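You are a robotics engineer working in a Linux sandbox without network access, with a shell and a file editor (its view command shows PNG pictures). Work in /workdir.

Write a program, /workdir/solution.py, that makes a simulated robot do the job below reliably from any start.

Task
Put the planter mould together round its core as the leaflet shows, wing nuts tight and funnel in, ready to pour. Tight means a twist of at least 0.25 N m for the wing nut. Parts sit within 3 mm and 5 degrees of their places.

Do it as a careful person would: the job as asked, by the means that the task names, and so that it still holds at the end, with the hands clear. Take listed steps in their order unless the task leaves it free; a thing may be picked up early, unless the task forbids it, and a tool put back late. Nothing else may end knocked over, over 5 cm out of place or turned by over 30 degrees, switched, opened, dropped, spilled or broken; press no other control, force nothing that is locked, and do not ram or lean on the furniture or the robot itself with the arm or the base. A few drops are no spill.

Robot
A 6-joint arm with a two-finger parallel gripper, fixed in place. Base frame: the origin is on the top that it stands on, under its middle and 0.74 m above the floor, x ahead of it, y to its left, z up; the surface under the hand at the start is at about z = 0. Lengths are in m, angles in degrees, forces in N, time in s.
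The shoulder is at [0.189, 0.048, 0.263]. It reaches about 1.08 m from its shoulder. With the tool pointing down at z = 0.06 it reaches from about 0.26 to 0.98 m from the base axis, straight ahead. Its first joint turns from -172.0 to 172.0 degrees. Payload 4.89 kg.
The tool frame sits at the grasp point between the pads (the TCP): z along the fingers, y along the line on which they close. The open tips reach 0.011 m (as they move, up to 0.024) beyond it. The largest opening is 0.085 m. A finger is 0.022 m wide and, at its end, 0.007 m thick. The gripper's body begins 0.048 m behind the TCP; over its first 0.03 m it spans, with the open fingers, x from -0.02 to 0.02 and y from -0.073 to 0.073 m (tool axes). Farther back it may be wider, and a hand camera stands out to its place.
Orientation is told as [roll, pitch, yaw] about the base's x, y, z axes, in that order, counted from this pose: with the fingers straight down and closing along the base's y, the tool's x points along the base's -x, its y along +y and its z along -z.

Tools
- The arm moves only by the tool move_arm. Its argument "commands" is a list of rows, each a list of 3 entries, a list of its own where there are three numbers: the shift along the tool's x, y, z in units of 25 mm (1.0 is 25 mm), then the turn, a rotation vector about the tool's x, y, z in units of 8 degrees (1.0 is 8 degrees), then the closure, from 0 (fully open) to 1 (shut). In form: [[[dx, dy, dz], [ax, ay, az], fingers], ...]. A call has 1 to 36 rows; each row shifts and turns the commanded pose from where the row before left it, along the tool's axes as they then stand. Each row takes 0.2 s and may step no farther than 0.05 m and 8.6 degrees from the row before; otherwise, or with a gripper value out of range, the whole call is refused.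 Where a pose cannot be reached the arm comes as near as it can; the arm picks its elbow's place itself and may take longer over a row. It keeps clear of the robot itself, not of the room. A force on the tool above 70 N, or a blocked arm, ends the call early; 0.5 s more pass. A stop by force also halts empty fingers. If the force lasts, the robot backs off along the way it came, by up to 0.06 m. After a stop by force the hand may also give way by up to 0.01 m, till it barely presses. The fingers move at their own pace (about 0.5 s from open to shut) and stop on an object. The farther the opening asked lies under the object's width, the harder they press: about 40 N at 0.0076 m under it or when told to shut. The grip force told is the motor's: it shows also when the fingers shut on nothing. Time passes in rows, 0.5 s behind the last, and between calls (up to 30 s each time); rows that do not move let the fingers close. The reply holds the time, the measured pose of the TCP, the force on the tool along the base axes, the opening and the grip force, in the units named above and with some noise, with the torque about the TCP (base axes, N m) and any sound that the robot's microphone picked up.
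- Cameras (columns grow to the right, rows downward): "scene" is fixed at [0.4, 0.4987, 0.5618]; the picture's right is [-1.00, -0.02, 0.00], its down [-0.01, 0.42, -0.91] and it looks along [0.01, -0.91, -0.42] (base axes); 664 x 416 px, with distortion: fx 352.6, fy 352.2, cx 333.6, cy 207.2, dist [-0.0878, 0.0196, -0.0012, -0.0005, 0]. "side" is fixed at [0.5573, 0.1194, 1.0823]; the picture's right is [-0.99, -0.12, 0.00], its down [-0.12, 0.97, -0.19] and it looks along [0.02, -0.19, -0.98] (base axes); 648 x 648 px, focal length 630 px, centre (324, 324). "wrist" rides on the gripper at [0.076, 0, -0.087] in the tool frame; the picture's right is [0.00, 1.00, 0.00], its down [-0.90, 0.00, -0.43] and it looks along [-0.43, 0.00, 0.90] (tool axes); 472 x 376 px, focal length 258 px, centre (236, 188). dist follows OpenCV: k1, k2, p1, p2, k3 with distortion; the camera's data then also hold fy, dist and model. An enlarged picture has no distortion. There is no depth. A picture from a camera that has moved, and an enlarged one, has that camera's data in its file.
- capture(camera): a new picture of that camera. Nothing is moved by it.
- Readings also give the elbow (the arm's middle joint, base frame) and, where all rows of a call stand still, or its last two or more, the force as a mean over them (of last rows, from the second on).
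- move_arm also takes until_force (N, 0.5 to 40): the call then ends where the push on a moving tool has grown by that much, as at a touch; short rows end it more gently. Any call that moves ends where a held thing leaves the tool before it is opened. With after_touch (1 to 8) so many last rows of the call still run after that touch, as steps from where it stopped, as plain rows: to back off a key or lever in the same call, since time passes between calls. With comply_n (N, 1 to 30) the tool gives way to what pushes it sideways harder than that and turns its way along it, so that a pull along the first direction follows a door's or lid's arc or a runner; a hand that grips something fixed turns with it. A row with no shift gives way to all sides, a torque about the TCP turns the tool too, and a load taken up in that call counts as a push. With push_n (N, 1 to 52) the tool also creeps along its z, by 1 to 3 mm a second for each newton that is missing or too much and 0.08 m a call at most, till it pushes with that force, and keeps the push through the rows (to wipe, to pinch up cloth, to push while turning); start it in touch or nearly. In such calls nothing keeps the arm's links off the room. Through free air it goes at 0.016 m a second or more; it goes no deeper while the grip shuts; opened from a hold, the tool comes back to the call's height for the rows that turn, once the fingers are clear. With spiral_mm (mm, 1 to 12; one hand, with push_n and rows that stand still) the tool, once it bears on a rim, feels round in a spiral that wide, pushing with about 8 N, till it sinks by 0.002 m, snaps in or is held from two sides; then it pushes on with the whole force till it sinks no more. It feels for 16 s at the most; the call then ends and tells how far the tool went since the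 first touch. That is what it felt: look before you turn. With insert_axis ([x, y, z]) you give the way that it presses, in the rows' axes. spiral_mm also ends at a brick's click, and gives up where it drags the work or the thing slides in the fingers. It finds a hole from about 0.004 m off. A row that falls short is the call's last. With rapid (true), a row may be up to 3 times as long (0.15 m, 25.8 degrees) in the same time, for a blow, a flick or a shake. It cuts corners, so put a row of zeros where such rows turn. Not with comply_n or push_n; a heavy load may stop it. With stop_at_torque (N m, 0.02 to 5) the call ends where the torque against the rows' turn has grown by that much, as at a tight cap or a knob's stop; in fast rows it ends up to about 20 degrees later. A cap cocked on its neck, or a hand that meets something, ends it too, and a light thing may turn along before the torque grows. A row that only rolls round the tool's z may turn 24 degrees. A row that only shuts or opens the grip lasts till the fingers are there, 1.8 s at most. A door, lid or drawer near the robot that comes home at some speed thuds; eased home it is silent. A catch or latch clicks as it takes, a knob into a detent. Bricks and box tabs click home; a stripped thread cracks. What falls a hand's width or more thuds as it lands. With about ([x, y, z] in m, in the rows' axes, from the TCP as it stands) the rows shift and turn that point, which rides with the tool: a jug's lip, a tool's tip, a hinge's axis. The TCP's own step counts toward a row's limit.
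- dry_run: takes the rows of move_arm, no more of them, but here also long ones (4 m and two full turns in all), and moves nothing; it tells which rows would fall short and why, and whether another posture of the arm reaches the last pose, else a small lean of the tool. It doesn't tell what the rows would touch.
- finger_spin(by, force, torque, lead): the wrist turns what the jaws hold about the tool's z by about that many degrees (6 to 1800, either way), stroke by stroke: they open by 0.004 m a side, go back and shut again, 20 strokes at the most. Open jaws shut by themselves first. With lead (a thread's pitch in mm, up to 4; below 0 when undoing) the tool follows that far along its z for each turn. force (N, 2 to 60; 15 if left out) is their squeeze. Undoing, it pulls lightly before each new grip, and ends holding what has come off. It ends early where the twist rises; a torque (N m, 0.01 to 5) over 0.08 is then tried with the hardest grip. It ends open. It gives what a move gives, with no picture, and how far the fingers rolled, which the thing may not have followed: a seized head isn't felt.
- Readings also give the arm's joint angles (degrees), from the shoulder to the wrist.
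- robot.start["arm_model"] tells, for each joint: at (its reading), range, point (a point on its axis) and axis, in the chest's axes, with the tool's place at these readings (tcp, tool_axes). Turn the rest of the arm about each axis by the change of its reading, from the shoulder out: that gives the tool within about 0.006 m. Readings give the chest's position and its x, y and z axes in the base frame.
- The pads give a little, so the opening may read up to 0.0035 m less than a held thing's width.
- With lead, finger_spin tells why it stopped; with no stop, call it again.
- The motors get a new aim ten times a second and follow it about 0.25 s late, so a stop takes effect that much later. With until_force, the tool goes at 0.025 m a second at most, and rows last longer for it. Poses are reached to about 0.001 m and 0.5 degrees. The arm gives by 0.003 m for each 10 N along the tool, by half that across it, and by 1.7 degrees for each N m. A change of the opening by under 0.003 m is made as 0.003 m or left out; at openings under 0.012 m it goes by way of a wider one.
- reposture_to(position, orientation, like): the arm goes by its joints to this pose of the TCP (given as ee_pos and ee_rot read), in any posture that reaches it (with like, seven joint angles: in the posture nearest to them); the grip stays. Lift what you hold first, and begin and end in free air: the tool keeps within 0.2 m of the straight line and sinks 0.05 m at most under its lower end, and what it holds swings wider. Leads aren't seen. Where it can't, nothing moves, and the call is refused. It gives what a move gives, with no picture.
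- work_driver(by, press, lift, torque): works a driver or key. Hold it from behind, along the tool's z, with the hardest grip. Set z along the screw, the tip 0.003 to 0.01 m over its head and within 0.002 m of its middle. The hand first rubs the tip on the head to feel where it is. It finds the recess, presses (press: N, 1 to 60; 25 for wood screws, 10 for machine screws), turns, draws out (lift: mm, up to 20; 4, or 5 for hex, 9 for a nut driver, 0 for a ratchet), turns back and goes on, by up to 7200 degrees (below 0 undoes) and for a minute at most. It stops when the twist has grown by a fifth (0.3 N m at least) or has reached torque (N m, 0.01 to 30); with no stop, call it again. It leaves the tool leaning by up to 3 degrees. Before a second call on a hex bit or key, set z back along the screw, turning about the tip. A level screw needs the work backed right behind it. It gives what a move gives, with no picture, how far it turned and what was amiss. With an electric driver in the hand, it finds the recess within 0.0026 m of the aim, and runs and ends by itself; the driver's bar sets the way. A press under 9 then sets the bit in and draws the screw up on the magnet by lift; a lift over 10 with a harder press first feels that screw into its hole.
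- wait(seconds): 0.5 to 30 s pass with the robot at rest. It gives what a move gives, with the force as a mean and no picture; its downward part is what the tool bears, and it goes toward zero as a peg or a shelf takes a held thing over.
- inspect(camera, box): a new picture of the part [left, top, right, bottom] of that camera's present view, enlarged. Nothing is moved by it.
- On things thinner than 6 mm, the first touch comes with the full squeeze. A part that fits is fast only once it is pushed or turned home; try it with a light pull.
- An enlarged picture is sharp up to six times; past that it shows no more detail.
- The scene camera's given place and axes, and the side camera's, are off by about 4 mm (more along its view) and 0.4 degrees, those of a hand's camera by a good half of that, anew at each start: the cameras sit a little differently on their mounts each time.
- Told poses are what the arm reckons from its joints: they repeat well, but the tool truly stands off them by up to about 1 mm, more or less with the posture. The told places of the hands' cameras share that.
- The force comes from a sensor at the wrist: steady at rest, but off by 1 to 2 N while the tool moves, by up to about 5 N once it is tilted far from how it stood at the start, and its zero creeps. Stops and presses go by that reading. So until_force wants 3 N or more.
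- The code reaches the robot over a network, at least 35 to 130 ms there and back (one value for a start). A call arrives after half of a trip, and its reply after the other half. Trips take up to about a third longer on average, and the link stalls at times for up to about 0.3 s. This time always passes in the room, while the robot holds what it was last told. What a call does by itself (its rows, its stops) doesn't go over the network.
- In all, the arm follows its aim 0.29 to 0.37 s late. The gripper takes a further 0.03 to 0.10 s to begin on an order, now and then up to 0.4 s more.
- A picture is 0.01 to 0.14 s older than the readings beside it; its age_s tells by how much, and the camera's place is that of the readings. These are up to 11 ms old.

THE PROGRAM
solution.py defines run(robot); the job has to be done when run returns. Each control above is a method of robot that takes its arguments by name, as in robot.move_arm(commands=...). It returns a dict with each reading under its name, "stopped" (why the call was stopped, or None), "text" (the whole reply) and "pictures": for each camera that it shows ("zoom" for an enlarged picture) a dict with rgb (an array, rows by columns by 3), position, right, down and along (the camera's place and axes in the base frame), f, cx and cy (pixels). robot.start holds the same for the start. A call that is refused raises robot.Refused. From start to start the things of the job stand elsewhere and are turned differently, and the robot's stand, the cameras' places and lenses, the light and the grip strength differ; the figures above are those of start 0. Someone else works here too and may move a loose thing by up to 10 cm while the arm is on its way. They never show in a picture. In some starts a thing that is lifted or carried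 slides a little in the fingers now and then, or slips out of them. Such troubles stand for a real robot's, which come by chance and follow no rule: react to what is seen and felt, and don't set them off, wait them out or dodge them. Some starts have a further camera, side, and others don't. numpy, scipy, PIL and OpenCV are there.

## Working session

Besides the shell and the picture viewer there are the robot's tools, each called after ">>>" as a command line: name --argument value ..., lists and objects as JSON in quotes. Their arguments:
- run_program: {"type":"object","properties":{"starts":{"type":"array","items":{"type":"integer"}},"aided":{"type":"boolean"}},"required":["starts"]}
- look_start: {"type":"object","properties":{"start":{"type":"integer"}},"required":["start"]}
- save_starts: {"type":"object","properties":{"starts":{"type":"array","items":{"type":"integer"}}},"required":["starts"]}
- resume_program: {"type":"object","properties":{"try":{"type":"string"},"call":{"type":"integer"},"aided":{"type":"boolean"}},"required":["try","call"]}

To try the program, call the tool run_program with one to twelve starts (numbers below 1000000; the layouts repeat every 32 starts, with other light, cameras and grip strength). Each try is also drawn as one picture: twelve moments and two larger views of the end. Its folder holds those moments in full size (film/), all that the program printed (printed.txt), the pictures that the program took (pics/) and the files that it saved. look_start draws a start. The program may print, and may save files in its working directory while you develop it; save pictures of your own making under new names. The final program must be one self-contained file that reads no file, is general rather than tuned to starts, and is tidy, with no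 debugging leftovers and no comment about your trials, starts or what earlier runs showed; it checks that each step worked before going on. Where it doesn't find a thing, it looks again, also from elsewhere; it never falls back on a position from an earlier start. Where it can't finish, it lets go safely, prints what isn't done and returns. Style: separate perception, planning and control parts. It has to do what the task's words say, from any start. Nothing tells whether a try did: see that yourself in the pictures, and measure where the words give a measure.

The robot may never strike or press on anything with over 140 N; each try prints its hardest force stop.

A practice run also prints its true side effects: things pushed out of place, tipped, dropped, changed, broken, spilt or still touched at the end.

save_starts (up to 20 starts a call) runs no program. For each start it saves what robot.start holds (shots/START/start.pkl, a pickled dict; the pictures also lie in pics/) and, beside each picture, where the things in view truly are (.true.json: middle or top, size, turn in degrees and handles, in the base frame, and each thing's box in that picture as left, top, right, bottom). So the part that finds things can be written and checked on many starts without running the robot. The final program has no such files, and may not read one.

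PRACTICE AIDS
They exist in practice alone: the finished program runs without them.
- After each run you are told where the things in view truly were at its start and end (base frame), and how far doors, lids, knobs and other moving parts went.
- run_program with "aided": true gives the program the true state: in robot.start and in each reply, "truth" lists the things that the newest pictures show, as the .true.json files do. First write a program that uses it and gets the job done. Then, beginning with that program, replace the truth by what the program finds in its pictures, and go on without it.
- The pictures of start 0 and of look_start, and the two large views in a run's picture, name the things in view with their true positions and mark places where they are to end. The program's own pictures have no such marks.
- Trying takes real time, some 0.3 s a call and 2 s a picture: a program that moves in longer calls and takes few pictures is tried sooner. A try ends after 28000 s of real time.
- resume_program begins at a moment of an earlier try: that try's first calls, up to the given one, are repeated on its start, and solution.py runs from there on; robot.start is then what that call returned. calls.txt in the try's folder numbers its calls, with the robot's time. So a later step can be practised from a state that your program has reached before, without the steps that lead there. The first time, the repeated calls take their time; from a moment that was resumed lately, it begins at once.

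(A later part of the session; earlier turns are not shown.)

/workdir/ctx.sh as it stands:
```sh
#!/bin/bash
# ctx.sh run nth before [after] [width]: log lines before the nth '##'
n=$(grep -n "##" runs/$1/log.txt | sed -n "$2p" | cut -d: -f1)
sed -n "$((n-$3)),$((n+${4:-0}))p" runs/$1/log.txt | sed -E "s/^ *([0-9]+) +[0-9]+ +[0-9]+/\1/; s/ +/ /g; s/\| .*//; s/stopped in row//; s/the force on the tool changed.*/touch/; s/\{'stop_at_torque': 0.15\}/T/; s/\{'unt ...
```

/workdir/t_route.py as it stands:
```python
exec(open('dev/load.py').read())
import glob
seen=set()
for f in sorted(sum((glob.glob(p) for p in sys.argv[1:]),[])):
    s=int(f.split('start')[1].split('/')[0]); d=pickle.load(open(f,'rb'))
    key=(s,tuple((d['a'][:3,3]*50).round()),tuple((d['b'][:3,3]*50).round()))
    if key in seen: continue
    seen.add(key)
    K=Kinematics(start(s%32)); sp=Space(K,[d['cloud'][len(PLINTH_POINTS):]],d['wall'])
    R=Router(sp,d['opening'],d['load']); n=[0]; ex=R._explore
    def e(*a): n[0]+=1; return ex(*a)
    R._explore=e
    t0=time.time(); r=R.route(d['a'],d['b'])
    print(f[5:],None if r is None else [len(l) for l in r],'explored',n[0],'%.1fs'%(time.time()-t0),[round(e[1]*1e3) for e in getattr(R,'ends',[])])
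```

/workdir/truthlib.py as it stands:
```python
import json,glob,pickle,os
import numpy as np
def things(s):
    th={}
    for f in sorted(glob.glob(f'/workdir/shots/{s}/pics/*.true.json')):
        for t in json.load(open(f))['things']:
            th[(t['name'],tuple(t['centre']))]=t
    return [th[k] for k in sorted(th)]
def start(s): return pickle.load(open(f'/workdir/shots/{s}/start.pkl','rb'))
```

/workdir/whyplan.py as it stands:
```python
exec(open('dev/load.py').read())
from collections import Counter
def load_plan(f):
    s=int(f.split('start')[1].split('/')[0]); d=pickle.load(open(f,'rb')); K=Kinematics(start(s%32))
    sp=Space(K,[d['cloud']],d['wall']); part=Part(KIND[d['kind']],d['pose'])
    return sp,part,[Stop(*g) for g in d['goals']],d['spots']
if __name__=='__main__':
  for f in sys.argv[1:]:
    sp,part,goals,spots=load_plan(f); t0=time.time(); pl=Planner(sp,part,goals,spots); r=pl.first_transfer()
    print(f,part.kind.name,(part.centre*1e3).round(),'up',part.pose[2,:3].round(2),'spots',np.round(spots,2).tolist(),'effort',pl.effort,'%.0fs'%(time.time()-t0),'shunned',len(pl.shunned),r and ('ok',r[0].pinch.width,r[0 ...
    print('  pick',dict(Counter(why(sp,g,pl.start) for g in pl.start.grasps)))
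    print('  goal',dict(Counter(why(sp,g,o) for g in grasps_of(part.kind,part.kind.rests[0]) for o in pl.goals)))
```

>>> run_program --starts '[14,15,16,17,18,19,20,21,22,23,24,25]'

```text
start 14: the program ran to its end; ended at 878 s after 537 calls; force stops 0; side effects: none; picture: runs/021_start14/film.png
truly, at the start (base frame, m): clamping plate middle [0.491, -0.205, 0.066], turned -4.0 degrees; foot piece middle [0.36, -0.049, 0.017], turned -39.0 degrees; core middle [0.218, -0.037, 0.03], turned 146.0 degrees; side piece middle [0.813, -0.311, 0.033], turned 43.0 degrees; side piece middle [0.601, -0.501, 0.033], turned -137.0 degrees; side piece middle [0.687, -0.29, 0.033], turned 49.0 degrees; side piece middle [0.637, -0.373, 0.033], turned -161.0 degrees; collar middle [0.454, 0.068, 0.017], turned 118.0 degrees; clamp bar middle [0.675, -0.13, 0.007], turned -58.0 degrees; sprue funnel middle [0.426, 0.271, 0.024], turned 143.0 degrees; wing nut middle [0.764, -0.367, 0.008], turned 34.0 degrees; wing nut middle [0.854, -0.102, 0.008], turned -172.0 degrees; leaflet middle [0.673, 0.123, 0.133], turned -43.0 degrees; funnel rest middle [0.371, 0.138, 0.012], turned -45.0 degrees
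truly, at the end (base frame, m): clamping plate middle [0.491, -0.206, 0.066], turned -4.0 degrees; foot piece middle [0.492, -0.206, 0.034], turned -4.0 degrees; core middle [0.492, -0.206, 0.069], turned -145.0 degrees; side piece middle [0.471, -0.181, 0.058], turned 86.0 degrees; side piece middle [0.517, -0.185, 0.058], turned -4.0 degrees; side piece middle [0.467, -0.228, 0.058], turned 176.0 degrees; side piece middle [0.513, -0.231, 0.058], turned -94.0 degrees; collar middle [0.492, -0.206, 0.09], turned 69.0 degrees; clamp bar middle [0.491, -0.206, 0.115], turned -4.0 degrees; sprue funnel middle [0.492, -0.205, 0.132], turned 63.0 degrees; wing nut middle [0.571, -0.212, 0.133], turned 172.0 degrees; wing nut middle [0.411, -0.2, 0.133], turned 97.0 degrees; leaflet middle [0.673, 0.123, 0.133], turned -43.0 degrees
Trying again: the core is not where it was seen.
The mould is assembled, the wing nuts are tight and the funnel is in.

start 15: the program ran to its end; ended at 824 s after 509 calls; force stops 0; side effects: none; picture: runs/021_start15/film.png
truly, at the start (base frame, m): clamping plate middle [0.534, -0.201, 0.066], turned -179.0 degrees; foot piece middle [0.781, -0.104, 0.017], turned -19.0 degrees; core middle [0.831, -0.444, 0.03], turned 116.0 degrees; side piece middle [0.316, -0.137, 0.033], turned 116.0 degrees; side piece middle [0.261, -0.222, 0.033], turned 144.0 degrees; side piece middle [0.285, -0.322, 0.033], turned -165.0 degrees; side piece middle [0.36, -0.359, 0.033], turned -115.0 degrees; collar middle [0.73, -0.278, 0.017], turned 172.0 degrees; clamp bar middle [0.558, -0.319, 0.007], turned -179.0 degrees; sprue funnel middle [0.984, -0.207, 0.024], turned 69.0 degrees; wing nut middle [0.438, -0.064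, 0.008], turned -22.0 degrees; wing nut middle [0.202, -0.43, 0.008], turned 99.0 degrees; leaflet middle [0.521, -0.528, 0.133], turned -176.0 degrees
truly, at the end (base frame, m): clamping plate middle [0.534, -0.201, 0.066], turned -179.0 degrees; foot piece middle [0.534, -0.2, 0.034], turned -89.0 degrees; core middle [0.533, -0.2, 0.069], turned 54.0 degrees; side piece middle [0.557, -0.177, 0.058], turned 1.0 degrees; side piece middle [0.511, -0.223, 0.058], turned -179.0 degrees; side piece middle [0.558, -0.224, 0.058], turned -89.0 degrees; side piece middle [0.511, -0.177, 0.058], turned 90.0 degrees; collar middle [0.534, -0.201, 0.09], turned 172.0 degrees; clamp bar middle [0.534, -0.2, 0.115], turned -179.0 degrees; sprue funnel middle [0.534, -0.201, 0.132], turned 55.0 degrees; wing nut middle [0.454, -0.202, 0.133], turned 89.0 degrees; wing nut middle [0.614, -0.2, 0.133], turned 117.0 degrees
The mould is assembled, the wing nuts are tight and the funnel is in.

start 16: the program ran to its end; ended at 963 s after 603 calls; force stops 0; side effects: none; picture: runs/021_start16/film.png
truly, at the start (base frame, m): clamping plate middle [0.29, 0.592, 0.067], turned -102.0 degrees; foot piece middle [0.069, 0.358, 0.017], turned -92.0 degrees; core middle [0.301, 0.39, 0.03], turned 80.0 degrees; side piece middle [-0.028, 0.885, 0.033], turned -101.0 degrees; side piece middle [0.039, 0.697, 0.033], turned 18.0 degrees; side piece middle [0.076, 0.79, 0.033], turned -5.0 degrees; side piece middle [0.063, 0.888, 0.033], turned -143.0 degrees; collar middle [-0.023, 0.224, 0.017], turned 13.0 degrees; clamp bar middle [0.092, 0.543, 0.007], turned -108.0 degrees; sprue funnel middle [0.19, 0.36, 0.024], turned 50.0 degrees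; wing nut middle [0.214, 0.939, 0.008], turned 57.0 degrees; wing nut middle [0.404, 0.869, 0.008], turned 47.0 degrees
truly, at the end (base frame, m): clamping plate middle [0.289, 0.593, 0.067], turned -101.0 degrees; foot piece middle [0.289, 0.592, 0.034], turned -101.0 degrees; core middle [0.289, 0.592, 0.069], turned 96.0 degrees; side piece middle [0.306, 0.565, 0.058], turned -101.0 degrees; side piece middle [0.271, 0.62, 0.058], turned 79.0 degrees; side piece middle [0.262, 0.574, 0.058], turned 167.0 degrees; side piece middle [0.316, 0.61, 0.058], turned -11.0 degrees; collar middle [0.289, 0.592, 0.09], turned -29.0 degrees; clamp bar middle [0.289, 0.592, 0.115], turned -101.0 degrees; sprue funnel middle [0.289, 0.592, 0.132], turned 53.0 degrees; wing nut middle [0.304, 0.671, 0.133], turned -136.0 degrees; wing nut middle [0.274, 0.514, 0.133], turned -149.0 degrees; leaflet middle [-0.137, 0.525, 0.133], turned 88.0 degrees
Trying again: the foot piece lies otherwise than planned for.
Trying again: stopped on the way: stopped in row 13: the held thing left the tool; the commanded pose is now the measured one.
Trying again: the side piece does not sit in its place.
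Trying again: there is no way to take the side piece.
Trying again: there is no way to take the side piece.
Trying again: there is no way to take the side piece.
Trying again: there is no way to take the side piece.
Trying again: there is no way to take the side piece.
Trying again: there is no way to take the side piece.
Trying again: there is no way to take the side piece.
Trying again: there is no way to take the side piece.
Trying again: the wing nut slipped out of the fingers.
The mould is assembled, the wing nuts are tight and the funnel is in.

start 17: the program ran to its end; ended at 1004 s after 655 calls; force stops 0; side effects: none; picture: runs/021_start17/film.png
truly, at the start (base frame, m): clamping plate middle [0.554, -0.235, 0.066], turned -173.0 degrees; foot piece middle [0.783, -0.082, 0.017], turned -177.0 degrees; core middle [0.74, -0.219, 0.03], turned 50.0 degrees; side piece middle [0.287, -0.253, 0.033], turned 143.0 degrees; side piece middle [0.351, -0.365, 0.033], turned -50.0 degrees; side piece middle [0.19, -0.197, 0.033], turned -160.0 degrees; side piece middle [0.161, -0.385, 0.033], turned -78.0 degrees; collar middle [0.775, -0.323, 0.017], turned -161.0 degrees; clamp bar middle [0.544, -0.367, 0.007], turned -7.0 degrees; sprue funnel middle [0.838, -0.198, 0.024], turned -44.0 degrees; wing nut middle [0.513, -0.089, 0.008], turned 163.0 degrees; wing nut middle [0.379, -0.027, 0.008], turned -74.0 degrees
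truly, at the end (base frame, m): clamping plate middle [0.553, -0.234, 0.066], turned -173.0 degrees; foot piece middle [0.553, -0.235, 0.034], turned -173.0 degrees; core middle [0.553, -0.235, 0.069], turned -6.0 degrees; side piece middle [0.527, -0.215, 0.058], turned 97.0 degrees; side piece middle [0.573, -0.21, 0.058], turned 7.0 degrees; side piece middle [0.533, -0.261, 0.058], turned -173.0 degrees; side piece middle [0.578, -0.256, 0.058], turned -83.0 degrees; collar middle [0.552, -0.236, 0.09], turned -154.0 degrees; clamp bar middle [0.553, -0.235, 0.115], turned 7.0 degrees; sprue funnel middle [0.553, -0.235, 0.132], turned -112.0 degrees; wing nut middle [0.474, -0.244, 0.133], turned 110.0 degrees; wing nut middle [0.632, -0.225, 0.133], turned -57.0 degrees
Trying again: the core is not where it was seen.
Trying again: the wing nut lies otherwise than planned for.
Trying again: the funnel does not sit in its place.
Trying again: the mould is not where it was seen.
The mould is assembled, the wing nuts are tight and the funnel is in.

start 18: the program ran to its end; ended at 842 s after 551 calls; force stops 0; side effects: none; picture: runs/021_start18/film.png
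truly, at the start (base frame, m): clamping plate middle [0.191, -0.434, 0.066], turned 133.0 degrees; foot piece middle [0.186, -0.194, 0.017], turned -84.0 degrees; core middle [0.339, -0.017, 0.03], turned -37.0 degrees; side piece middle [0.496, -0.735, 0.033], turned -91.0 degrees; side piece middle [0.273, -0.684, 0.033], turned -73.0 degrees; side piece middle [0.335, -0.767, 0.033], turned -63.0 degrees; side piece middle [0.193, -0.621, 0.033], turned 151.0 degrees; collar middle [0.388, -0.215, 0.017], turned -96.0 degrees; clamp bar middle [0.357, -0.485, 0.007], turned 88.0 degrees; sprue funnel middle [0.471, -0.064, 0.024], turned 145.0 degrees; wing nut middle [0.178, -0.685, 0.008], turned 19.0 degrees; wing nut middle [0.419, -0.609, 0.008], turned -86.0 degrees; leaflet middle [0.578, -0.428, 0.133], turned -90.0 degrees
truly, at the end (base frame, m): clamping plate middle [0.194, -0.434, 0.066], turned 135.0 degrees; foot piece middle [0.193, -0.434, 0.034], turned -135.0 degrees; core middle [0.193, -0.435, 0.069], turned -68.0 degrees; side piece middle [0.193, -0.402, 0.058], turned 45.0 degrees; side piece middle [0.192, -0.467, 0.058], turned -136.0 degrees; side piece middle [0.226, -0.435, 0.058], turned -46.0 degrees; side piece middle [0.16, -0.434, 0.058], turned 135.0 degrees; collar middle [0.193, -0.435, 0.09], turned 173.0 degrees; clamp bar middle [0.193, -0.434, 0.115], turned 135.0 degrees; sprue funnel middle [0.194, -0.435, 0.132], turned 99.0 degrees; wing nut middle [0.25, -0.491, 0.133], turned 143.0 degrees; wing nut middle [0.137, -0.377, 0.133], turned 98.0 degrees
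Trying again: stopped on the way: stopped in row 1: the held thing left the tool; the commanded pose is now the measured one.
Trying again: the foot piece slipped out of the fingers.
The mould is assembled, the wing nuts are tight and the funnel is in.

start 19: the program ran to its end; ended at 858 s after 517 calls; force stops 0; side effects: none; picture: runs/021_start19/film.png
truly, at the start (base frame, m): clamping plate middle [0.151, -0.382, 0.066], turned -52.0 degrees; foot piece middle [0.235, -0.18, 0.017], turned -90.0 degrees; core middle [0.286, -0.064, 0.03], turned 86.0 degrees; side piece middle [0.299, -0.661, 0.033], turned -55.0 degrees; side piece middle [0.329, -0.555, 0.033], turned 25.0 degrees; side piece middle [0.425, -0.581, 0.033], turned 141.0 degrees; side piece middle [0.508, -0.648, 0.033], turned 121.0 degrees; collar middle [0.382, -0.221, 0.017], turned -75.0 degrees; clamp bar middle [0.331, -0.403, 0.007], turned -86.0 degrees; sprue funnel middle [0.51, -0.078, 0.024], turned 50.0 degrees; wing nut middle [0.35, -0.755, 0.008], turned 57.0 degrees; wing nut middle [0.412, -0.475, 0.008], turned 34.0 degrees; funnel rest middle [0.36, -0.065, 0.012], turned -90.0 degrees; leaflet middle [0.581, -0.371, 0.133], turned -89.0 degrees
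truly, at the end (base frame, m): clamping plate middle [0.151, -0.382, 0.066], turned -52.0 degrees; foot piece middle [0.15, -0.383, 0.034], turned -52.0 degrees; core middle [0.15, -0.383, 0.069], turned 34.0 degrees; side piece middle [0.146, -0.415, 0.058], turned -142.0 degrees; side piece middle [0.118, -0.378, 0.058], turned 128.0 degrees; side piece middle [0.182, -0.387, 0.058], turned -52.0 degrees; side piece middle [0.154, -0.35, 0.058], turned 38.0 degrees; collar middle [0.151, -0.383, 0.09], turned -127.0 degrees; clamp bar middle [0.151, -0.383, 0.115], turned -52.0 degrees; sprue funnel middle [0.51, -0.078, 0.024], turned 50.0 degrees; wing nut middle [0.102, -0.319, 0.141], turned 173.0 degrees; wing nut middle [0.2, -0.445, 0.133], turned 153.0 degrees
Trying again: the side piece slipped out of the fingers.
Trying again: stopped on the way: stopped in row 17: the held thing left the tool; the commanded pose is now the measured one.
Trying again: stopped on the way: stopped in row 14: the held thing left the tool; the commanded pose is now the measured one.
Trying again: no free way.
Trying again: no free way.
Trying again: no free way.
Trying again: no free way.
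Trying again: no free way.
Trying again: no free way.
Trying again: no free way.
Trying again: no free way.
Trying again: no free way.
Trying again: no free way.
Trying again: no free way.
Trying again: no free way.
Trying again: no free way.
Trying again: no free way.
Stopped: too many attempts failed. Not in place: wing nut, funnel.

start 20: the program ran to its end; ended at 821 s after 504 calls; force stops 0; side effects: none; picture: runs/021_start20/film.png
truly, at the start (base frame, m): clamping plate middle [0.555, -0.286, 0.066], turned 69.0 degrees; foot piece middle [0.351, -0.025, 0.017], turned -42.0 degrees; core middle [0.285, 0.118, 0.03], turned 143.0 degrees; side piece middle [0.77, -0.208, 0.033], turned 94.0 degrees; side piece middle [0.752, -0.33, 0.033], turned 6.0 degrees; side piece middle [0.831, -0.269, 0.033], turned 79.0 degrees; side piece middle [0.764, -0.504, 0.033], turned 84.0 degrees; collar middle [0.493, 0.044, 0.017], turned -30.0 degrees; clamp bar middle [0.632, -0.085, 0.007], turned -48.0 degrees; sprue funnel middle [0.374, -0.179, 0.024], turned 12.0 degrees; wing nut middle [0.719, -0.427, 0.008], turned -179.0 degrees; wing nut middle [0.823, -0.431, 0.008], turned 140.0 degrees; leaflet middle [0.787, 0.01, 0.133], turned -48.0 degrees; funnel rest middle [0.371, 0.138, 0.012], turned -45.0 degrees
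truly, at the end (base frame, m): clamping plate middle [0.555, -0.286, 0.066], turned 69.0 degrees; foot piece middle [0.555, -0.286, 0.034], turned -21.0 degrees; core middle [0.554, -0.286, 0.069], turned 137.0 degrees; side piece middle [0.524, -0.299, 0.058], turned 159.0 degrees; side piece middle [0.541, -0.256, 0.058], turned 69.0 degrees; side piece middle [0.567, -0.316, 0.058], turned -111.0 degrees; side piece middle [0.584, -0.272, 0.058], turned -21.0 degrees; collar middle [0.554, -0.287, 0.09], turned -67.0 degrees; clamp bar middle [0.554, -0.286, 0.115], turned -111.0 degrees; sprue funnel middle [0.555, -0.286, 0.132], turned 7.0 degrees; wing nut middle [0.526, -0.361, 0.133], turned 95.0 degrees; wing nut middle [0.583, -0.212, 0.133], turned -176.0 degrees
Trying again: the wing nut lies otherwise than planned for.
The mould is assembled, the wing nuts are tight and the funnel is in.

start 21: the program ran to its end; ended at 855 s after 508 calls; force stops 0; side effects: none; picture: runs/021_start21/film.png
truly, at the start (base frame, m): clamping plate middle [0.521, -0.176, 0.066], turned -47.0 degrees; foot piece middle [0.333, -0.019, 0.017], turned -59.0 degrees; core middle [0.299, -0.251, 0.03], turned 38.0 degrees; side piece middle [0.479, -0.34, 0.033], turned 147.0 degrees; side piece middle [0.721, -0.474, 0.033], turned 150.0 degrees; side piece middle [0.862, -0.197, 0.033], turned -158.0 degrees; side piece middle [0.772, -0.353, 0.033], turned -135.0 degrees; collar middle [0.463, 0.052, 0.017], turned 73.0 degrees; clamp bar middle [0.691, -0.113, 0.007], turned -30.0 degrees; sprue funnel middle [0.337, 0.264, 0.024], turned 118.0 degrees; wing nut middle [0.774, -0.243, 0.008], turned 4.0 degrees; wing nut middle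 [0.643, -0.288, 0.008], turned -30.0 degrees; leaflet middle [0.736, 0.084, 0.133], turned -49.0 degrees; funnel rest middle [0.371, 0.138, 0.012], turned -45.0 degrees
truly, at the end (base frame, m): clamping plate middle [0.52, -0.176, 0.066], turned -47.0 degrees; foot piece middle [0.52, -0.177, 0.034], turned -137.0 degrees; core middle [0.52, -0.178, 0.069], turned 50.0 degrees; side piece middle [0.487, -0.176, 0.058], turned 133.0 degrees; side piece middle [0.553, -0.179, 0.058], turned -47.0 degrees; side piece middle [0.522, -0.145, 0.058], turned 43.0 degrees; side piece middle [0.518, -0.21, 0.058], turned -137.0 degrees; collar middle [0.52, -0.178, 0.09], turned 26.0 degrees; clamp bar middle [0.52, -0.177, 0.115], turned -47.0 degrees; sprue funnel middle [0.52, -0.177, 0.132], turned 72.0 degrees; wing nut middle [0.465, -0.118, 0.133], turned 114.0 degrees; wing nut middle [0.575, -0.235, 0.133], turned 157.0 degrees
The mould is assembled, the wing nuts are tight and the funnel is in.

start 22: the program ran to its end; ended at 459 s after 312 calls; force stops 0; side effects: none; picture: runs/021_start22/film.png
truly, at the start (base frame, m): clamping plate middle [0.528, -0.198, 0.066], turned 3.0 degrees; foot piece middle [0.749, -0.133, 0.017], turned 77.0 degrees; core middle [0.876, -0.175, 0.03], turned -6.0 degrees; side piece middle [0.621, -0.066, 0.033], turned -3.0 degrees; side piece middle [0.197, -0.17, 0.033], turned 58.0 degrees; side piece middle [0.384, -0.334, 0.033], turned 132.0 degrees; side piece middle [0.353, -0.228, 0.033], turned 143.0 degrees; collar middle [0.765, -0.289, 0.017], turned -179.0 degrees; clamp bar middle [0.589, -0.346, 0.007], turned 21.0 degrees; sprue funnel middle [1.037, -0.277, 0.024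], turned 96.0 degrees; wing nut middle [0.2, -0.287, 0.008], turned 84.0 degrees; wing nut middle [0.236, -0.343, 0.008], turned -163.0 degrees
truly, at the end (base frame, m): clamping plate middle [0.528, -0.198, 0.066], turned 3.0 degrees; foot piece middle [0.527, -0.198, 0.034], turned 92.0 degrees; core middle [0.528, -0.198, 0.069], turned -65.0 degrees; side piece middle [0.55, -0.174, 0.058], turned 2.0 degrees; side piece middle [0.505, -0.222, 0.058], turned -177.0 degrees; side piece middle [0.476, -0.317, 0.013], turned 113.0 degrees; side piece middle [0.504, -0.176, 0.058], turned 92.0 degrees; collar middle [0.765, -0.289, 0.017], turned -179.0 degrees; clamp bar middle [0.589, -0.346, 0.007], turned 21.0 degrees; sprue funnel middle [1.037, -0.277, 0.024], turned 96.0 degrees; wing nut middle [0.2, -0.287, 0.008], turned 84.0 degrees; wing nut middle [0.236, -0.343, 0.008], turned -163.0 degrees
Trying again: the side piece slipped out of the fingers.
Trying again: the side piece does not sit in its place.
Trying again: there is no way to take the side piece.
Trying again: stopped on the way: stopped in row 2: the held thing left the tool; the commanded pose is now the measured one.
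Trying again: there is no way to take the side piece.
Trying again: there is no way to take the side piece.
Trying again: there is no way to take the side piece.
Trying again: there is no way to take the side piece.
Trying again: there is no way to take the side piece.
Trying again: there is no way to take the side piece.
Trying again: there is no way to take the side piece.
Trying again: there is no way to take the side piece.
Trying again: there is no way to take the side piece.
Trying again: there is no way to take the side piece.
Trying again: there is no way to take the side piece.
Trying again: there is no way to take the side piece.
Trying again: there is no way to take the side piece.
Trying again: there is no way to take the side piece.
Stopped: too many attempts failed. Not in place: side piece, collar, clamp bar, wing nut, wing nut, funnel.

start 23: the program ran to its end; ended at 882 s after 536 calls; force stops 0; side effects: none; picture: runs/021_start23/film.png
truly, at the start (base frame, m): clamping plate middle [0.246, -0.502, 0.066], turned -92.0 degrees; foot piece middle [0.119, -0.296, 0.017], turned -109.0 degrees; core middle [0.47, -0.183, 0.03], turned -136.0 degrees; side piece middle [0.071, -0.774, 0.033], turned -163.0 degrees; side piece middle [0.365, -0.912, 0.033], turned -64.0 degrees; side piece middle [0.335, -0.714, 0.033], turned -145.0 degrees; side piece middle [0.315, -0.794, 0.033], turned -173.0 degrees; collar middle [0.332, -0.29, 0.017], turned -167.0 degrees; clamp bar middle [0.405, -0.501, 0.007], turned -105.0 degrees; sprue funnel middle [0.394, -0.091, 0.024], turned -99.0 degrees; wing nut middle [0.219, -0.672, 0.008], turned 98.0 degrees; wing nut middle [0.03, -0.648, 0.008], turned 74.0 degrees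; leaflet middle [0.581, -0.514, 0.133], turned -90.0 degrees; funnel rest middle [0.36, -0.165, 0.012], turned -90.0 degrees
truly, at the end (base frame, m): clamping plate middle [0.245, -0.502, 0.066], turned -92.0 degrees; foot piece middle [0.245, -0.503, 0.034], turned -92.0 degrees; core middle [0.245, -0.503, 0.069], turned -172.0 degrees; side piece middle [0.267, -0.527, 0.058], turned -92.0 degrees; side piece middle [0.269, -0.48, 0.058], turned -2.0 degrees; side piece middle [0.223, -0.479, 0.058], turned 87.0 degrees; side piece middle [0.22, -0.525, 0.058], turned 177.0 degrees; collar middle [0.245, -0.504, 0.09], turned 176.0 degrees; clamp bar middle [0.245, -0.503, 0.115], turned -92.0 degrees; sprue funnel middle [0.245, -0.503, 0.132], turned -146.0 degrees; wing nut middle [0.242, -0.582, 0.133], turned 85.0 degrees; wing nut middle [0.248, -0.422, 0.133], turned 91.0 degrees
Trying again: the wing nut has slid too far in the fingers.
The mould is assembled, the wing nuts are tight and the funnel is in.

start 24: the program ran to its end; ended at 873 s after 543 calls; force stops 0; side effects: none; picture: runs/021_start24/film.png
truly, at the start (base frame, m): clamping plate middle [0.478, -0.095, 0.066], turned -100.0 degrees; foot piece middle [0.731, -0.1, 0.017], turned 0.0 degrees; core middle [0.664, -0.243, 0.03], turned 21.0 degrees; side piece middle [0.199, -0.346, 0.033], turned 152.0 degrees; side piece middle [0.279, -0.073, 0.033], turned 105.0 degrees; side piece middle [0.28, -0.354, 0.033], turned 0.0 degrees; side piece middle [0.404, -0.268, 0.033], turned 166.0 degrees; collar middle [0.684, -0.352, 0.017], turned -109.0 degrees; clamp bar middle [0.499, -0.339, 0.007], turned -179.0 degrees; sprue funnel middle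 [0.945, -0.249, 0.024], turned 10.0 degrees; wing nut middle [0.223, -0.245, 0.008], turned -112.0 degrees; wing nut middle [0.309, -0.196, 0.008], turned -83.0 degrees
truly, at the end (base frame, m): clamping plate middle [0.478, -0.094, 0.066], turned -101.0 degrees; foot piece middle [0.478, -0.094, 0.034], turned -10.0 degrees; core middle [0.478, -0.094, 0.069], turned 9.0 degrees; side piece middle [0.505, -0.075, 0.058], turned -11.0 degrees; side piece middle [0.451, -0.112, 0.058], turned 169.0 degrees; side piece middle [0.497, -0.12, 0.058], turned -100.0 degrees; side piece middle [0.46, -0.066, 0.058], turned 79.0 degrees; collar middle [0.478, -0.094, 0.09], turned -119.0 degrees; clamp bar middle [0.478, -0.094, 0.115], turned -101.0 degrees; sprue funnel middle [0.478, -0.094, 0.132], turned 18.0 degrees; wing nut middle [0.493, -0.016, 0.133], turned -91.0 degrees; wing nut middle [0.463, -0.173, 0.133], turned 105.0 degrees
Trying again: the core is not where it was seen.
The mould is assembled, the wing nuts are tight and the funnel is in.

start 25: the program ran to its end; ended at 805 s after 513 calls; force stops 0; side effects: none; picture: runs/021_start25/film.png
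truly, at the start (base frame, m): clamping plate middle [0.193, -0.545, 0.066], turned -92.0 degrees; foot piece middle [0.168, -0.316, 0.017], turned -89.0 degrees; core middle [0.216, -0.217, 0.03], turned -54.0 degrees; side piece middle [0.034, -0.597, 0.033], turned 101.0 degrees; side piece middle [0.385, -0.855, 0.033], turned 32.0 degrees; side piece middle [0.226, -0.806, 0.033], turned -156.0 degrees; side piece middle [0.33, -0.67, 0.033], turned 53.0 degrees; collar middle [0.332, -0.337, 0.017], turned -72.0 degrees; clamp bar middle [0.356, -0.517, 0.007], turned -73.0 degrees; sprue funnel middle [0.436, -0.184, 0.017], turned 50.0 degrees; wing nut middle [0.113, -0.771, 0.008], turned 109.0 degrees; wing nut middle [0.301, -0.858, 0.008], turned -151.0 degrees
truly, at the end (base frame, m): clamping plate middle [0.192, -0.546, 0.066], turned -92.0 degrees; foot piece middle [0.192, -0.546, 0.034], turned -92.0 degrees; core middle [0.192, -0.546, 0.069], turned -101.0 degrees; side piece middle [0.169, -0.522, 0.058], turned 88.0 degrees; side piece middle [0.216, -0.524, 0.058], turned -2.0 degrees; side piece middle [0.214, -0.57, 0.058], turned -92.0 degrees; side piece middle [0.168, -0.568, 0.058], turned 178.0 degrees; collar middle [0.191, -0.546, 0.09], turned -89.0 degrees; clamp bar middle [0.192, -0.546, 0.115], turned -92.0 degrees; sprue funnel middle [0.192, -0.546, 0.132], turned 89.0 degrees; wing nut middle [0.19, -0.626, 0.133], turned 87.0 degrees; wing nut middle [0.195, -0.466, 0.133], turned -158.0 degrees
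The mould is assembled, the wing nuts are tight and the funnel is in.
```

```bash
cd /workdir; cp -r src snap/src_021; bash ctx.sh 021_start22 1 10 26 160 | grep -v "observed\|ADVANCE"; echo; bash ctx.sh 021_start22 4 6 14 160 | grep -v "observed\|ADVANCE"
```

```text
152 mv 5 U8 z79.7 [ 0.3 1.5 -0.5 -0.1 0. -0.1] F [0. 0.1 0.1] Tz 0.02 w31.1 q6 31 
153 mv 1 z79.8 [ 0.2 1.4 -0.4 -0.1 0. -0.1] F [0. 0.2 0.5] Tz 0.01 w18.9 q6 31 
157 fit o074 held side 0.93 [-0.7 0.2 -4.4 0.4 -0.7 -1.2]
158 fit o075 locate_mould plat 0.85 [ 0.3 0.4 0. 0. 0. -0. ]
159 mv 1 z192.1 [ 0.3 -0.7 0.6 0.2 -0.3 -0.1] F [-0.1 0. -0.4] Tz 0.01 w18.9 q6 -0 
160 fit o076 held side 0.88 [ 0. -0.1 -0.1 0. 0. -0.1]
161 fit o077 locate_mould plat 0.86 [-0.1 -0.5 0. 0. 0. 0. ]
162 mv 1 z192.0 [ 0.6 -0.2 0.8 0.2 0.1 0.2] F [ 0.9 0. -1.2] Tz 0.00 w18.9 q6 -1 
163 mv 1 z191.6 [ 0.4 -0.6 0.8 -0.1 0. 0.1] F [ 0.7 0.2 -1.2] Tz 0.01 w18.9 q6 -0 
164 mv 16 U8 z150.3 [ 0.2 -0.8 -0.1 0.3 -0.1 0. ] F [ 0.7 0.5 -0.3] Tz 0.00 w0.0 q6 -1 STOP  9: the held thing left the tool; the commande
164 ## the side piece slipped out of the fingers.
165 mv 1 z150.2 [ 0.2 -0.9 -0.2 0.3 -0.1 0. ] F [0.6 0.4 0.2] Tz 0.01 w30.7 q6 -1 
167 fit o078 confirm side 0.21/0.59 [ -7.4 9.5 -5.4 -0.2 -16.3 -2.1]
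168 see [ 505. -222. 58.] 0.2 True tilt 0
169 fit o079 locate_mould plat 0.87 [-0.1 0.4 0. 0. 0. 0. ]
170 fit o080 confirm side 0.64/0.65 [ 1.2 7.4 -2.7 -4.9 1.5 0.6]
171 see [ 505. -222. 58.] 0.2 True tilt 0
172 fit o081 locate_mould plat 0.84/0.85 [-0.1 -0. 0.3 0. 0. 0. ]
173 fit o082 confirm side 0.33/0.69 [ 3.8 -2.8 -21.4 5.1 5.9 1.3]
173 ## the side piece does not sit in its place.
174 see [ 509. -224. 37.] 0.28 True tilt 20
175 fit o083 observe clam 0.92 [-0.7 -1. -0.1 0. 0. -0.5]
176 rec o084 0.83 side@475,-317,13 y125 r2 like 0.99
177 rec o085 0.00 none at [ 426. -439.] 
181 see [ 475. -317. 13.] 0.28 True tilt 0
182 fit o087 observe clam 0.91 [0.6 0.3 0. 0. 0. 0. ]
183 rec o088 0.79 side@476,-317,13 y114 r2 like 0.99
183 plan NONE 13
183 ## there is no way to take the side piece.
184 see [ 196. -166. 33.] 0.28 True tilt 0
185 fit o090 observe wing 0.92 [-0.4 -2.5 -0. 0.1 -0.2 0. ]
186 rec o091 0.83 side@196,-169,33 y102 r0 like 0.87

205 plan width 19 slant 0 tilt 0>0 final effort 3
207 fit o097 pick side 0.87 [-0.2 0. -0.3 0. 0. 0. ]
208 mv 8 U8 z99.7 [-0.3 0.4 0.1 0.3 0.1 0.1] F [ 0.5 0.6 -0.2] Tz 0.01 w30.3 q6 105 
209 mv 6 U8 z79.4 [ 0.1 0.6 -0. -0.1 -0.2 0.1] F [-0.3 0.2 0.4] Tz 0.00 w30.3 q6 105 
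210 mv 1 z79.4 [ 0.1 0.6 -0. -0.1 -0.2 0.1] F [0. 0. 0.3] Tz 0.01 w18.9 q6 105 
212 mv 2 z164.6 [ 0. 0.7 0.2 -0.1 -0.3 0.1] F [-0.2 0.4 -0.8] Tz 0.00 w0.0 q6 105 STOP  2: the held thing left the tool; the commande
212 ## stopped on the way:  2: the held thing left the tool; the commanded pose is now the measured one.
213 see [501. 16. 33.] 0.28 True tilt 1
215 rec o098 0.95 side@570,-29,13 y139 r1 like 0.98
216 rec o099 0.00 none at [104. 71.] 
217 rec o100 0.00 none at [337. -35.] 
218 see [570. -29. 13.] 0.28 True tilt 0
220 rec o102 0.96 side@570,-29,13 y102 r1 like 1.00
220 plan width 65 slant 35 tilt 55>35 stage side@620,20,33 y180 r0 effort 118
222 fit o104 pick side 0.97 [-0.1 -0. -0.3 -0.2 -0.5 0. ]
223 mv 8 U8 z33.1 [ 1.2 1. 0.8 0.1 -0.4 -0.2] F [-1.4 1.4 0.7] Tz 0.04 w83.3 q6 7 
224 mv 6 U8 z20.4 [ 1.3 0.5 0.3 -0.2 -0.2 0.1] F [-0.9 1.7 0.8] Tz 0.09 w83.3 q6 8 
225 mv 6 U4 z16.3 [ 1.4 0.5 -0.1 -0.2 -0.2 0.1] F [-1.2 1.8 1.6] Tz 0.10 w83.3 q6 7 STOP  6: touch
```

```bash
cd /workdir; bash ctx.sh 021_start19 4 12 3 160 | grep -v "observed\|ADVANCE"; python3 whyroute.py $(ls runs/021_start19/route* | sed -n 2p); grep -h TIGHT runs/021_start*/log.txt | awk '{printf "%s:%s ",$5,$6}'
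```

```text
503 mv 1 z25.5 [ 0.1 0.4 -0. -0.3 0.2 -0.1] F [-0.2 1.2 -0.9] Tz 0.05 w57.1 q6 140 
504 mv 1 z25.7 [ 0.2 0.4 0.2 -0.3 0.2 -0.1] F [ 0.2 1.2 -1.1] Tz 0.07 w42.0 q6 140 
505 mv 1 z25.7 [ 0.2 0.4 0.2 -0.3 0.2 -0.1] F [ 0.5 1.6 -0.9] Tz 0.08 w42.0 q6 140 
509 fit o174 held wing 0.73/0.73 [ 0.2 0.5 1. -0. 0.5 0.4]
510 fit o175 locate_mould plat 0.82/0.83 [-0. 1.2 0.1 0. 0. -0.1]
511 mv 1 z153.0 [ 0.4 0.4 0.2 -0.1 -0.2 0.2] F [ 0.4 0.9 -2.1] Tz 0.09 w42.0 q6 -2 
512 mv 1 z152.8 [ 1.2 0.3 0.2 -0.1 -0.3 -0.1] F [ 0. 1.4 -1.8] Tz 0.02 w42.0 q6 -2 
513 mv 1 z152.6 [ 0.6 0.5 -0. -0.1 -0.4 -0.2] F [ 0. 1.3 -2. ] Tz 0.03 w42.0 q6 -2 
514 mv 8 U8 z141.0 [ 0.5 0.8 0.2 0.1 -0.2 0.3] F [-0.9 1.1 -0.2] Tz 0.04 w42.0 q6 -1 STOP  8: touch
514 lowered 8 [-0.4 0.4 1. 0.2 0.2 0.4]
515 mv 1 z141.2 [ 1. 0.2 0.4 0.1 -0.2 0.2] F [ 0.4 1. -1.3] Tz 0.09 w55.9 q6 -1 
516 NO ROUTE [ 93. -390. 154.] [ 103. -318. 189.] [np.float64(18.5), np.float64(-4.8)]
516 ## no free way.
516 NO ROUTE [ 93. -390. 154.] [ 103. -318. 189.] [np.float64(18.5), np.float64(-4.8)]
516 ## no free way.
True:0.67 True:0.60 True:0.55 True:0.60 True:0.60 True:0.63 True:0.56 True:0.57 True:0.58 True:0.61 True:0.51 True:0.70 True:0.67 True:0.60 True:0.61 True:0.57 True:0.58 True:0.62 True:0.65 True:0.57 True:0.70 Traceback (most recent call last):
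  File "/workdir/whyroute.py", line 4, in <module>
    f=sys.argv[1]; s=int(f.split('start')[1].split('/')[0])
      ~~~~~~~~^^^
IndexError: list index out of range
```

```bash
cd /workdir; sed -i "s/d\['cloud'\]\[len(PLINTH_POINTS):\]/d['cloud'][len(PLINTH_POINTS)+len(PLINTH_EDGES):]/" whyroute.py t_route.py; python3 whyroute.py runs/021_start19/route516.pkl v; ls runs/021_start{16,22}/plan*; sed -n 20,60p whyplan.py; grep -n "def why" -A22 dev/common.py
```

```text
a [  93. -390.  154.] tilt 76 (array([-102.,   44.,   88.,   56.,   95.,   -1.]), (np.float64(-118.67096550431361), np.float64(121.0)), {'fing': 18.5, 'hand': 21.6, 'swing': 16.4})
b [ 103. -318.  189.] tilt 0 (array([-107.,  -16.,  144.,  128.,   90.,  -25.]), (np.float64(-106.0), np.float64(72.08379126263048)), {'fing': 21.0, 'pole': -4.8, 'swing': -1.0})
opening 0.054 wall (array([1., 0., 0.]), np.float64(0.6810553928142024))
route False
a 0.002 (array([-102.,   43.,   88.,   56.,   95.,   -1.]), {'fing': 20.5, 'hand': 23.4, 'swing': 16.2})
a 0.005 (array([-102.,   43.,   88.,   55.,   95.,   -1.]), {'fing': 23.5, 'hand': 26.1, 'swing': 15.8})
a 0.01 (array([-102.,   43.,   88.,   55.,   95.,   -1.]), {'fing': 28.5, 'hand': 28.6, 'swing': 15.5})
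a 0.02 (array([-102.,   42.,   88.,   54.,   95.,   -1.]), {'swing': 14.8})
a 0.03 (array([-102.,   41.,   88.,   53.,   95.,   -1.]), {'swing': 14.2})
a 0.06 (array([-102.,   38.,   87.,   49.,   95.,   -1.]), {'swing': 12.5})
a 0.09 (array([-102.,   36.,   86.,   46.,   95.,   -1.]), {'pole': 24.8, 'swing': 11.3})
a 0.13 (array([-102.,   34.,   83.,   41.,   95.,   -1.]), {'pole': 17.9, 'swing': 10.0})
a 0.18 (array([-102.,   31.,   80.,   35.,   95.,   -1.]), {'pole': 12.9, 'swing': 8.4})
a 0.25 (array([-102.,   28.,   73.,   26.,   95.,   -1.]), {'pole': 10.7, 'swing': 6.9})
b 0.002 (array([-107.,  -16.,  144.,  127.,   90.,  -25.]), {'fing': 22.9, 'pole': -4.8, 'swing': -1.0})
b 0.005 (array([-107.,  -17.,  143.,  127.,   90.,  -25.]), {'fing': 25.7, 'pole': -4.8, 'swing': -1.0})
b 0.01 (array([-107.,  -18.,  143.,  125.,   90.,  -25.]), {'pole': -4.8, 'swing': -1.0})
b 0.02 (array([-107.,  -19.,  142.,  123.,   90.,  -25.]), {'pole': -4.8, 'swing': -1.0})
b 0.03 (array([-107.,  -20.,  141.,  121.,   90.,  -25.]), {'pole': -4.8, 'swing': -1.0})
b 0.06 (array([-107.,  -23.,  138.,  115.,   90.,  -25.]), {'pole': -4.8, 'swing': -1.0})
b 0.09 (array([-107.,  -25.,  134.,  109.,   90.,  -25.]), {'pole': -4.8, 'swing': -1.0})
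b 0.13 (array([-107.,  -27.,  129.,  102.,   90.,  -25.]), {'pole': -4.8, 'swing': -1.0})
b 0.18 (array([-107.,  -28.,  122.,   94.,   90.,  -25.]), {'pole': -4.8, 'swing': -1.0})
b 0.25 (array([-107.,  -28.,  112.,   84.,   90.,  -25.]), {'pole': -4.8, 'swing': -1.0})
runs/021_start16/plan094.pkl
runs/021_start16/plan098.pkl
runs/021_start16/plan101.pkl
runs/021_start16/plan102.pkl
runs/021_start16/plan103.pkl
runs/021_start16/plan105.pkl
runs/021_start16/plan107.pkl
runs/021_start16/plan108.pkl
runs/021_start22/plan089.pkl
runs/021_start22/plan116.pkl
runs/021_start22/plan119.pkl
runs/021_start22/plan122.pkl
runs/021_start22/plan125.pkl
runs/021_start22/plan129.pkl
runs/021_start22/plan133.pkl
runs/021_start22/plan136.pkl
runs/021_start22/plan139.pkl
runs/021_start22/plan142.pkl
runs/021_start22/plan146.pkl
runs/021_start22/plan149.pkl
runs/021_start22/plan152.pkl
runs/021_start22/plan155.pkl
runs/021_start22/plan158.pkl
46:def why(sp,g,stop):
47-    tool=stop.pose@g.tool; h=apply(tool,box_corners(*hand_boxes(g.pinch.opening)))[...,2]
48-    if h[2:].min()<.004: return 'table'
49-    for i,p in enumerate([tool,shift(z=stop.entry+.008)@tool,backed_off(tool,.02),backed_off(tool,.055)]):
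50-        q=sp.kinematics.solve(p,6)
51-        if q is None: return 'ik%d'%i
52-        k,v=parts_of_room(sp,q,g.pinch.opening)
53-        if v<.004: return k+str(i)
54-    return 'ok' if g.fits else 'fits'
```

```bash
cd /workdir; python3 whyplan.py runs/021_start22/plan{089,116,158}.pkl runs/021_start16/plan{094,098,108}.pkl 2>&1 | grep -v goal | cut -c1-330; bash ctx.sh 021_start16 2 4 70 130 | grep -v "ADVANCE\|0.00 none" | cut -c1-120
```

```text
runs/021_start22/plan089.pkl side piece [ 476. -317.   13.] up [-0.98 -0.2   0.  ] spots [[0.5, 0.02], [0.66, 0.02], [0.78, -0.02]] effort 13 0s shunned 0 None
  pick {'table': 6, 'links0': 2, 'hand0': 6, 'fing0': 36}
runs/021_start22/plan116.pkl side piece [ 476. -316.   13.] up [-0.98 -0.2   0.  ] spots [[0.5, 0.02], [0.62, 0.02], [0.78, -0.02]] effort 13 0s shunned 0 None
  pick {'table': 6, 'links0': 9, 'hand0': 6, 'fing0': 29}
runs/021_start22/plan158.pkl side piece [ 476. -317.   13.] up [-0.98 -0.2   0.01] spots [[0.5, 0.02], [0.62, 0.02], [0.78, -0.02]] effort 13 0s shunned 0 None
  pick {'table': 6, 'links0': 9, 'hand0': 6, 'fing0': 29}
runs/021_start16/plan094.pkl side piece [306. 571.  56.] up [ 0.1  -0.03  0.99] spots [[0.5, 0.54], [0.46, 0.38], [0.38, 0.3]] effort 147 0s shunned 0 None
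  pick {'fing0': 45, 'hand0': 87, 'links0': 16, 'ik0': 22}
runs/021_start16/plan098.pkl side piece [-26. 884.  33.] up [0. 0. 1.] spots [[0.5, 0.54], [0.46, 0.38], [0.38, 0.3]] effort 1324 2s shunned 0 None
  pick {'ok': 66, 'ik0': 57, 'ik3': 6, 'links0': 37, 'table': 2, 'ik2': 2, 'fits': 2, 'lwall0': 2}
runs/021_start16/plan108.pkl side piece [313. 580.  39.] up [ 0.18 -0.02  0.98] spots [[0.5, 0.54], [0.5, 0.42], [0.42, 0.34]] effort 143 0s shunned 0 None
  pick {'hand0': 116, 'links0': 23, 'table': 2, 'ik0': 21, 'fing0': 6}
171 mv 7 U8 z100.6 [-0.3 0.2 0.2 -0.2 0.1 -0.2] F [-0.4 0.5 0.9] Tz 0.00 w30.8 q6 90 
172 mv 6 U8 z80.1 [ 0.2 0.4 -0.2 -0.4 0.3 -0.1] F [-0.2 0.7 1. ] Tz 0.03 w30.8 q6 90 
173 mv 1 z80.5 [ 0.2 0.4 0.2 -0.4 0.3 0.1] F [-0.6 0.6 1.3] Tz 0.02 w18.7 q6 89 
176 mv 13 z230.8 [ 0.7 0.4 0.1 -0.1 0.3 0.1] F [-0.9 1.2 0.6] Tz 0.00 w0.0 q6 21 STOP  13: the held thing left the tool;
176 ## stopped on the way:  13: the held thing left the tool; the commanded pose is now the measured one.
177 mv 1 z231.0 [ 0.7 0.4 0.3 -0. 0.2 0.1] F [-0.6 0.9 0.5] Tz 0.01 w30.8 q6 21 
179 fit o089 confirm side 0.47/0.66 [ -9.2 -3. -12.3 9.2 7.3 2.5]
180 see [309. 563. 59.] 0.2 True tilt 0
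181 fit o090 locate_mould plat 0.86 [-0. 0.2 -0. 0. 0. -0.2]
182 fit o091 confirm side 0.15/0.61 [ 0.1 -3. -13.4 18.8 10. -0.3]
183 see [309. 564. 59.] 0.2 True tilt 0
184 fit o092 locate_mould plat 0.83/0.84 [-0.4 0.3 -0.1 0. 0. 0.2]
185 fit o093 confirm side 0.26/0.54 FAIL [0. 0. 0. 0. 0. 0.]
185 ## the side piece does not sit in its place.
186 see [309. 564. 59.] 0.28 True tilt 20
187 fit o094 examine side 0.77/0.79 [-2.9 7. -2.7 -5.9 -1.3 -2.2]
187 plan NONE 147
187 ## there is no way to take the side piece.
188 see [-27. 884. 34.] 0.28 True tilt 0
190 rec o095 0.15 core@-168,960,16 y-89 r1 like 0.71
192 rec o097 0.84 side@-26,884,33 y-56 r0 like 0.96
193 observed o098 eye [ 15. 934. 300.] foreign 456 
193 plan NONE 1616
193 ## there is no way to take the side piece.
194 see [-26. 884. 33.] 0.28 True tilt 0
196 rec o099 0.18 core@-147,980,17 y35 r1 like 0.69
197 rec o100 0.81 side@-27,884,33 y-56 r0 like 0.96
197 observed o101 eye [-39. 820. 300.] foreign 458 
197 plan NONE 1616
197 ## there is no way to take the side piece.
198 see [306. 571. 56.] 0.28 True tilt 20
199 fit o102 examine side 0.14/0.58 [-12.3 -9.5 -9.6 6.6 -5.7 10.5]
199 plan NONE 146
199 ## there is no way to take the side piece.
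200 see [294. 561. 46.] 0.28 True tilt 20
201 fit o103 examine side 0.09/0.66 [ 6.4 14.9 4.6 -11.6 -3.8 -4.6]
201 plan NONE 144
201 ## there is no way to take the side piece.
202 see [-27. 884. 33.] 0.28 True tilt 0
204 rec o104 0.85 side@-27,884,33 y-56 r0 like 0.91
205 observed o105 eye [-77. 926. 301.] foreign 458 
205 plan NONE 1616
205 ## there is no way to take the side piece.
206 mv 1 z219.0 [-0.4 0. 0.7 -0.1 -0.1 0.2] F [-0.4 0.3 0.5] Tz 0.00 w30.8 q6 126 
206 see [-27. 884. 33.] 0.28 True tilt 0
208 rec o106 0.86 side@-27,884,33 y-56 r0 like 0.91
209 observed o107 eye [-77. 926. 301.] foreign 458 
209 plan NONE 1616
209 ## there is no way to take the side piece.
210 see [300. 576. 51.] 0.28 True tilt 20
211 fit o108 examine side 0.17/0.63 [ 12.7 4.1 -11.6 2.4 5.6 -6.9]
211 plan NONE 143
211 ## there is no way to take the side piece.
212 see [313. 580. 39.] 0.28 True tilt 28
214 rec o109 0.15 core@106,51,17 y11 r1 like 0.71
215 rec o110 0.18 side@399,529,14 y57 r2 like 0.84
215 observed o111 eye [387. 669. 289.] foreign 678 
216 see [-27. 884. 33.] 0.28 True tilt 20
218 rec o112 0.17 core@-165,1010,17 y127 r1 like 0.72
219 rec o113 0.82 side@-27,884,33 y-56 r0 like 0.97
220 observed o115 eye [-62. 746. 269.] foreign 674 
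220 plan width 19 slant 0 tilt 0>0 final effort 4
222 fit o116 pick side 0.83/0.82 [ 0. 0.4 -0.1 0. 0. -0.1]
```

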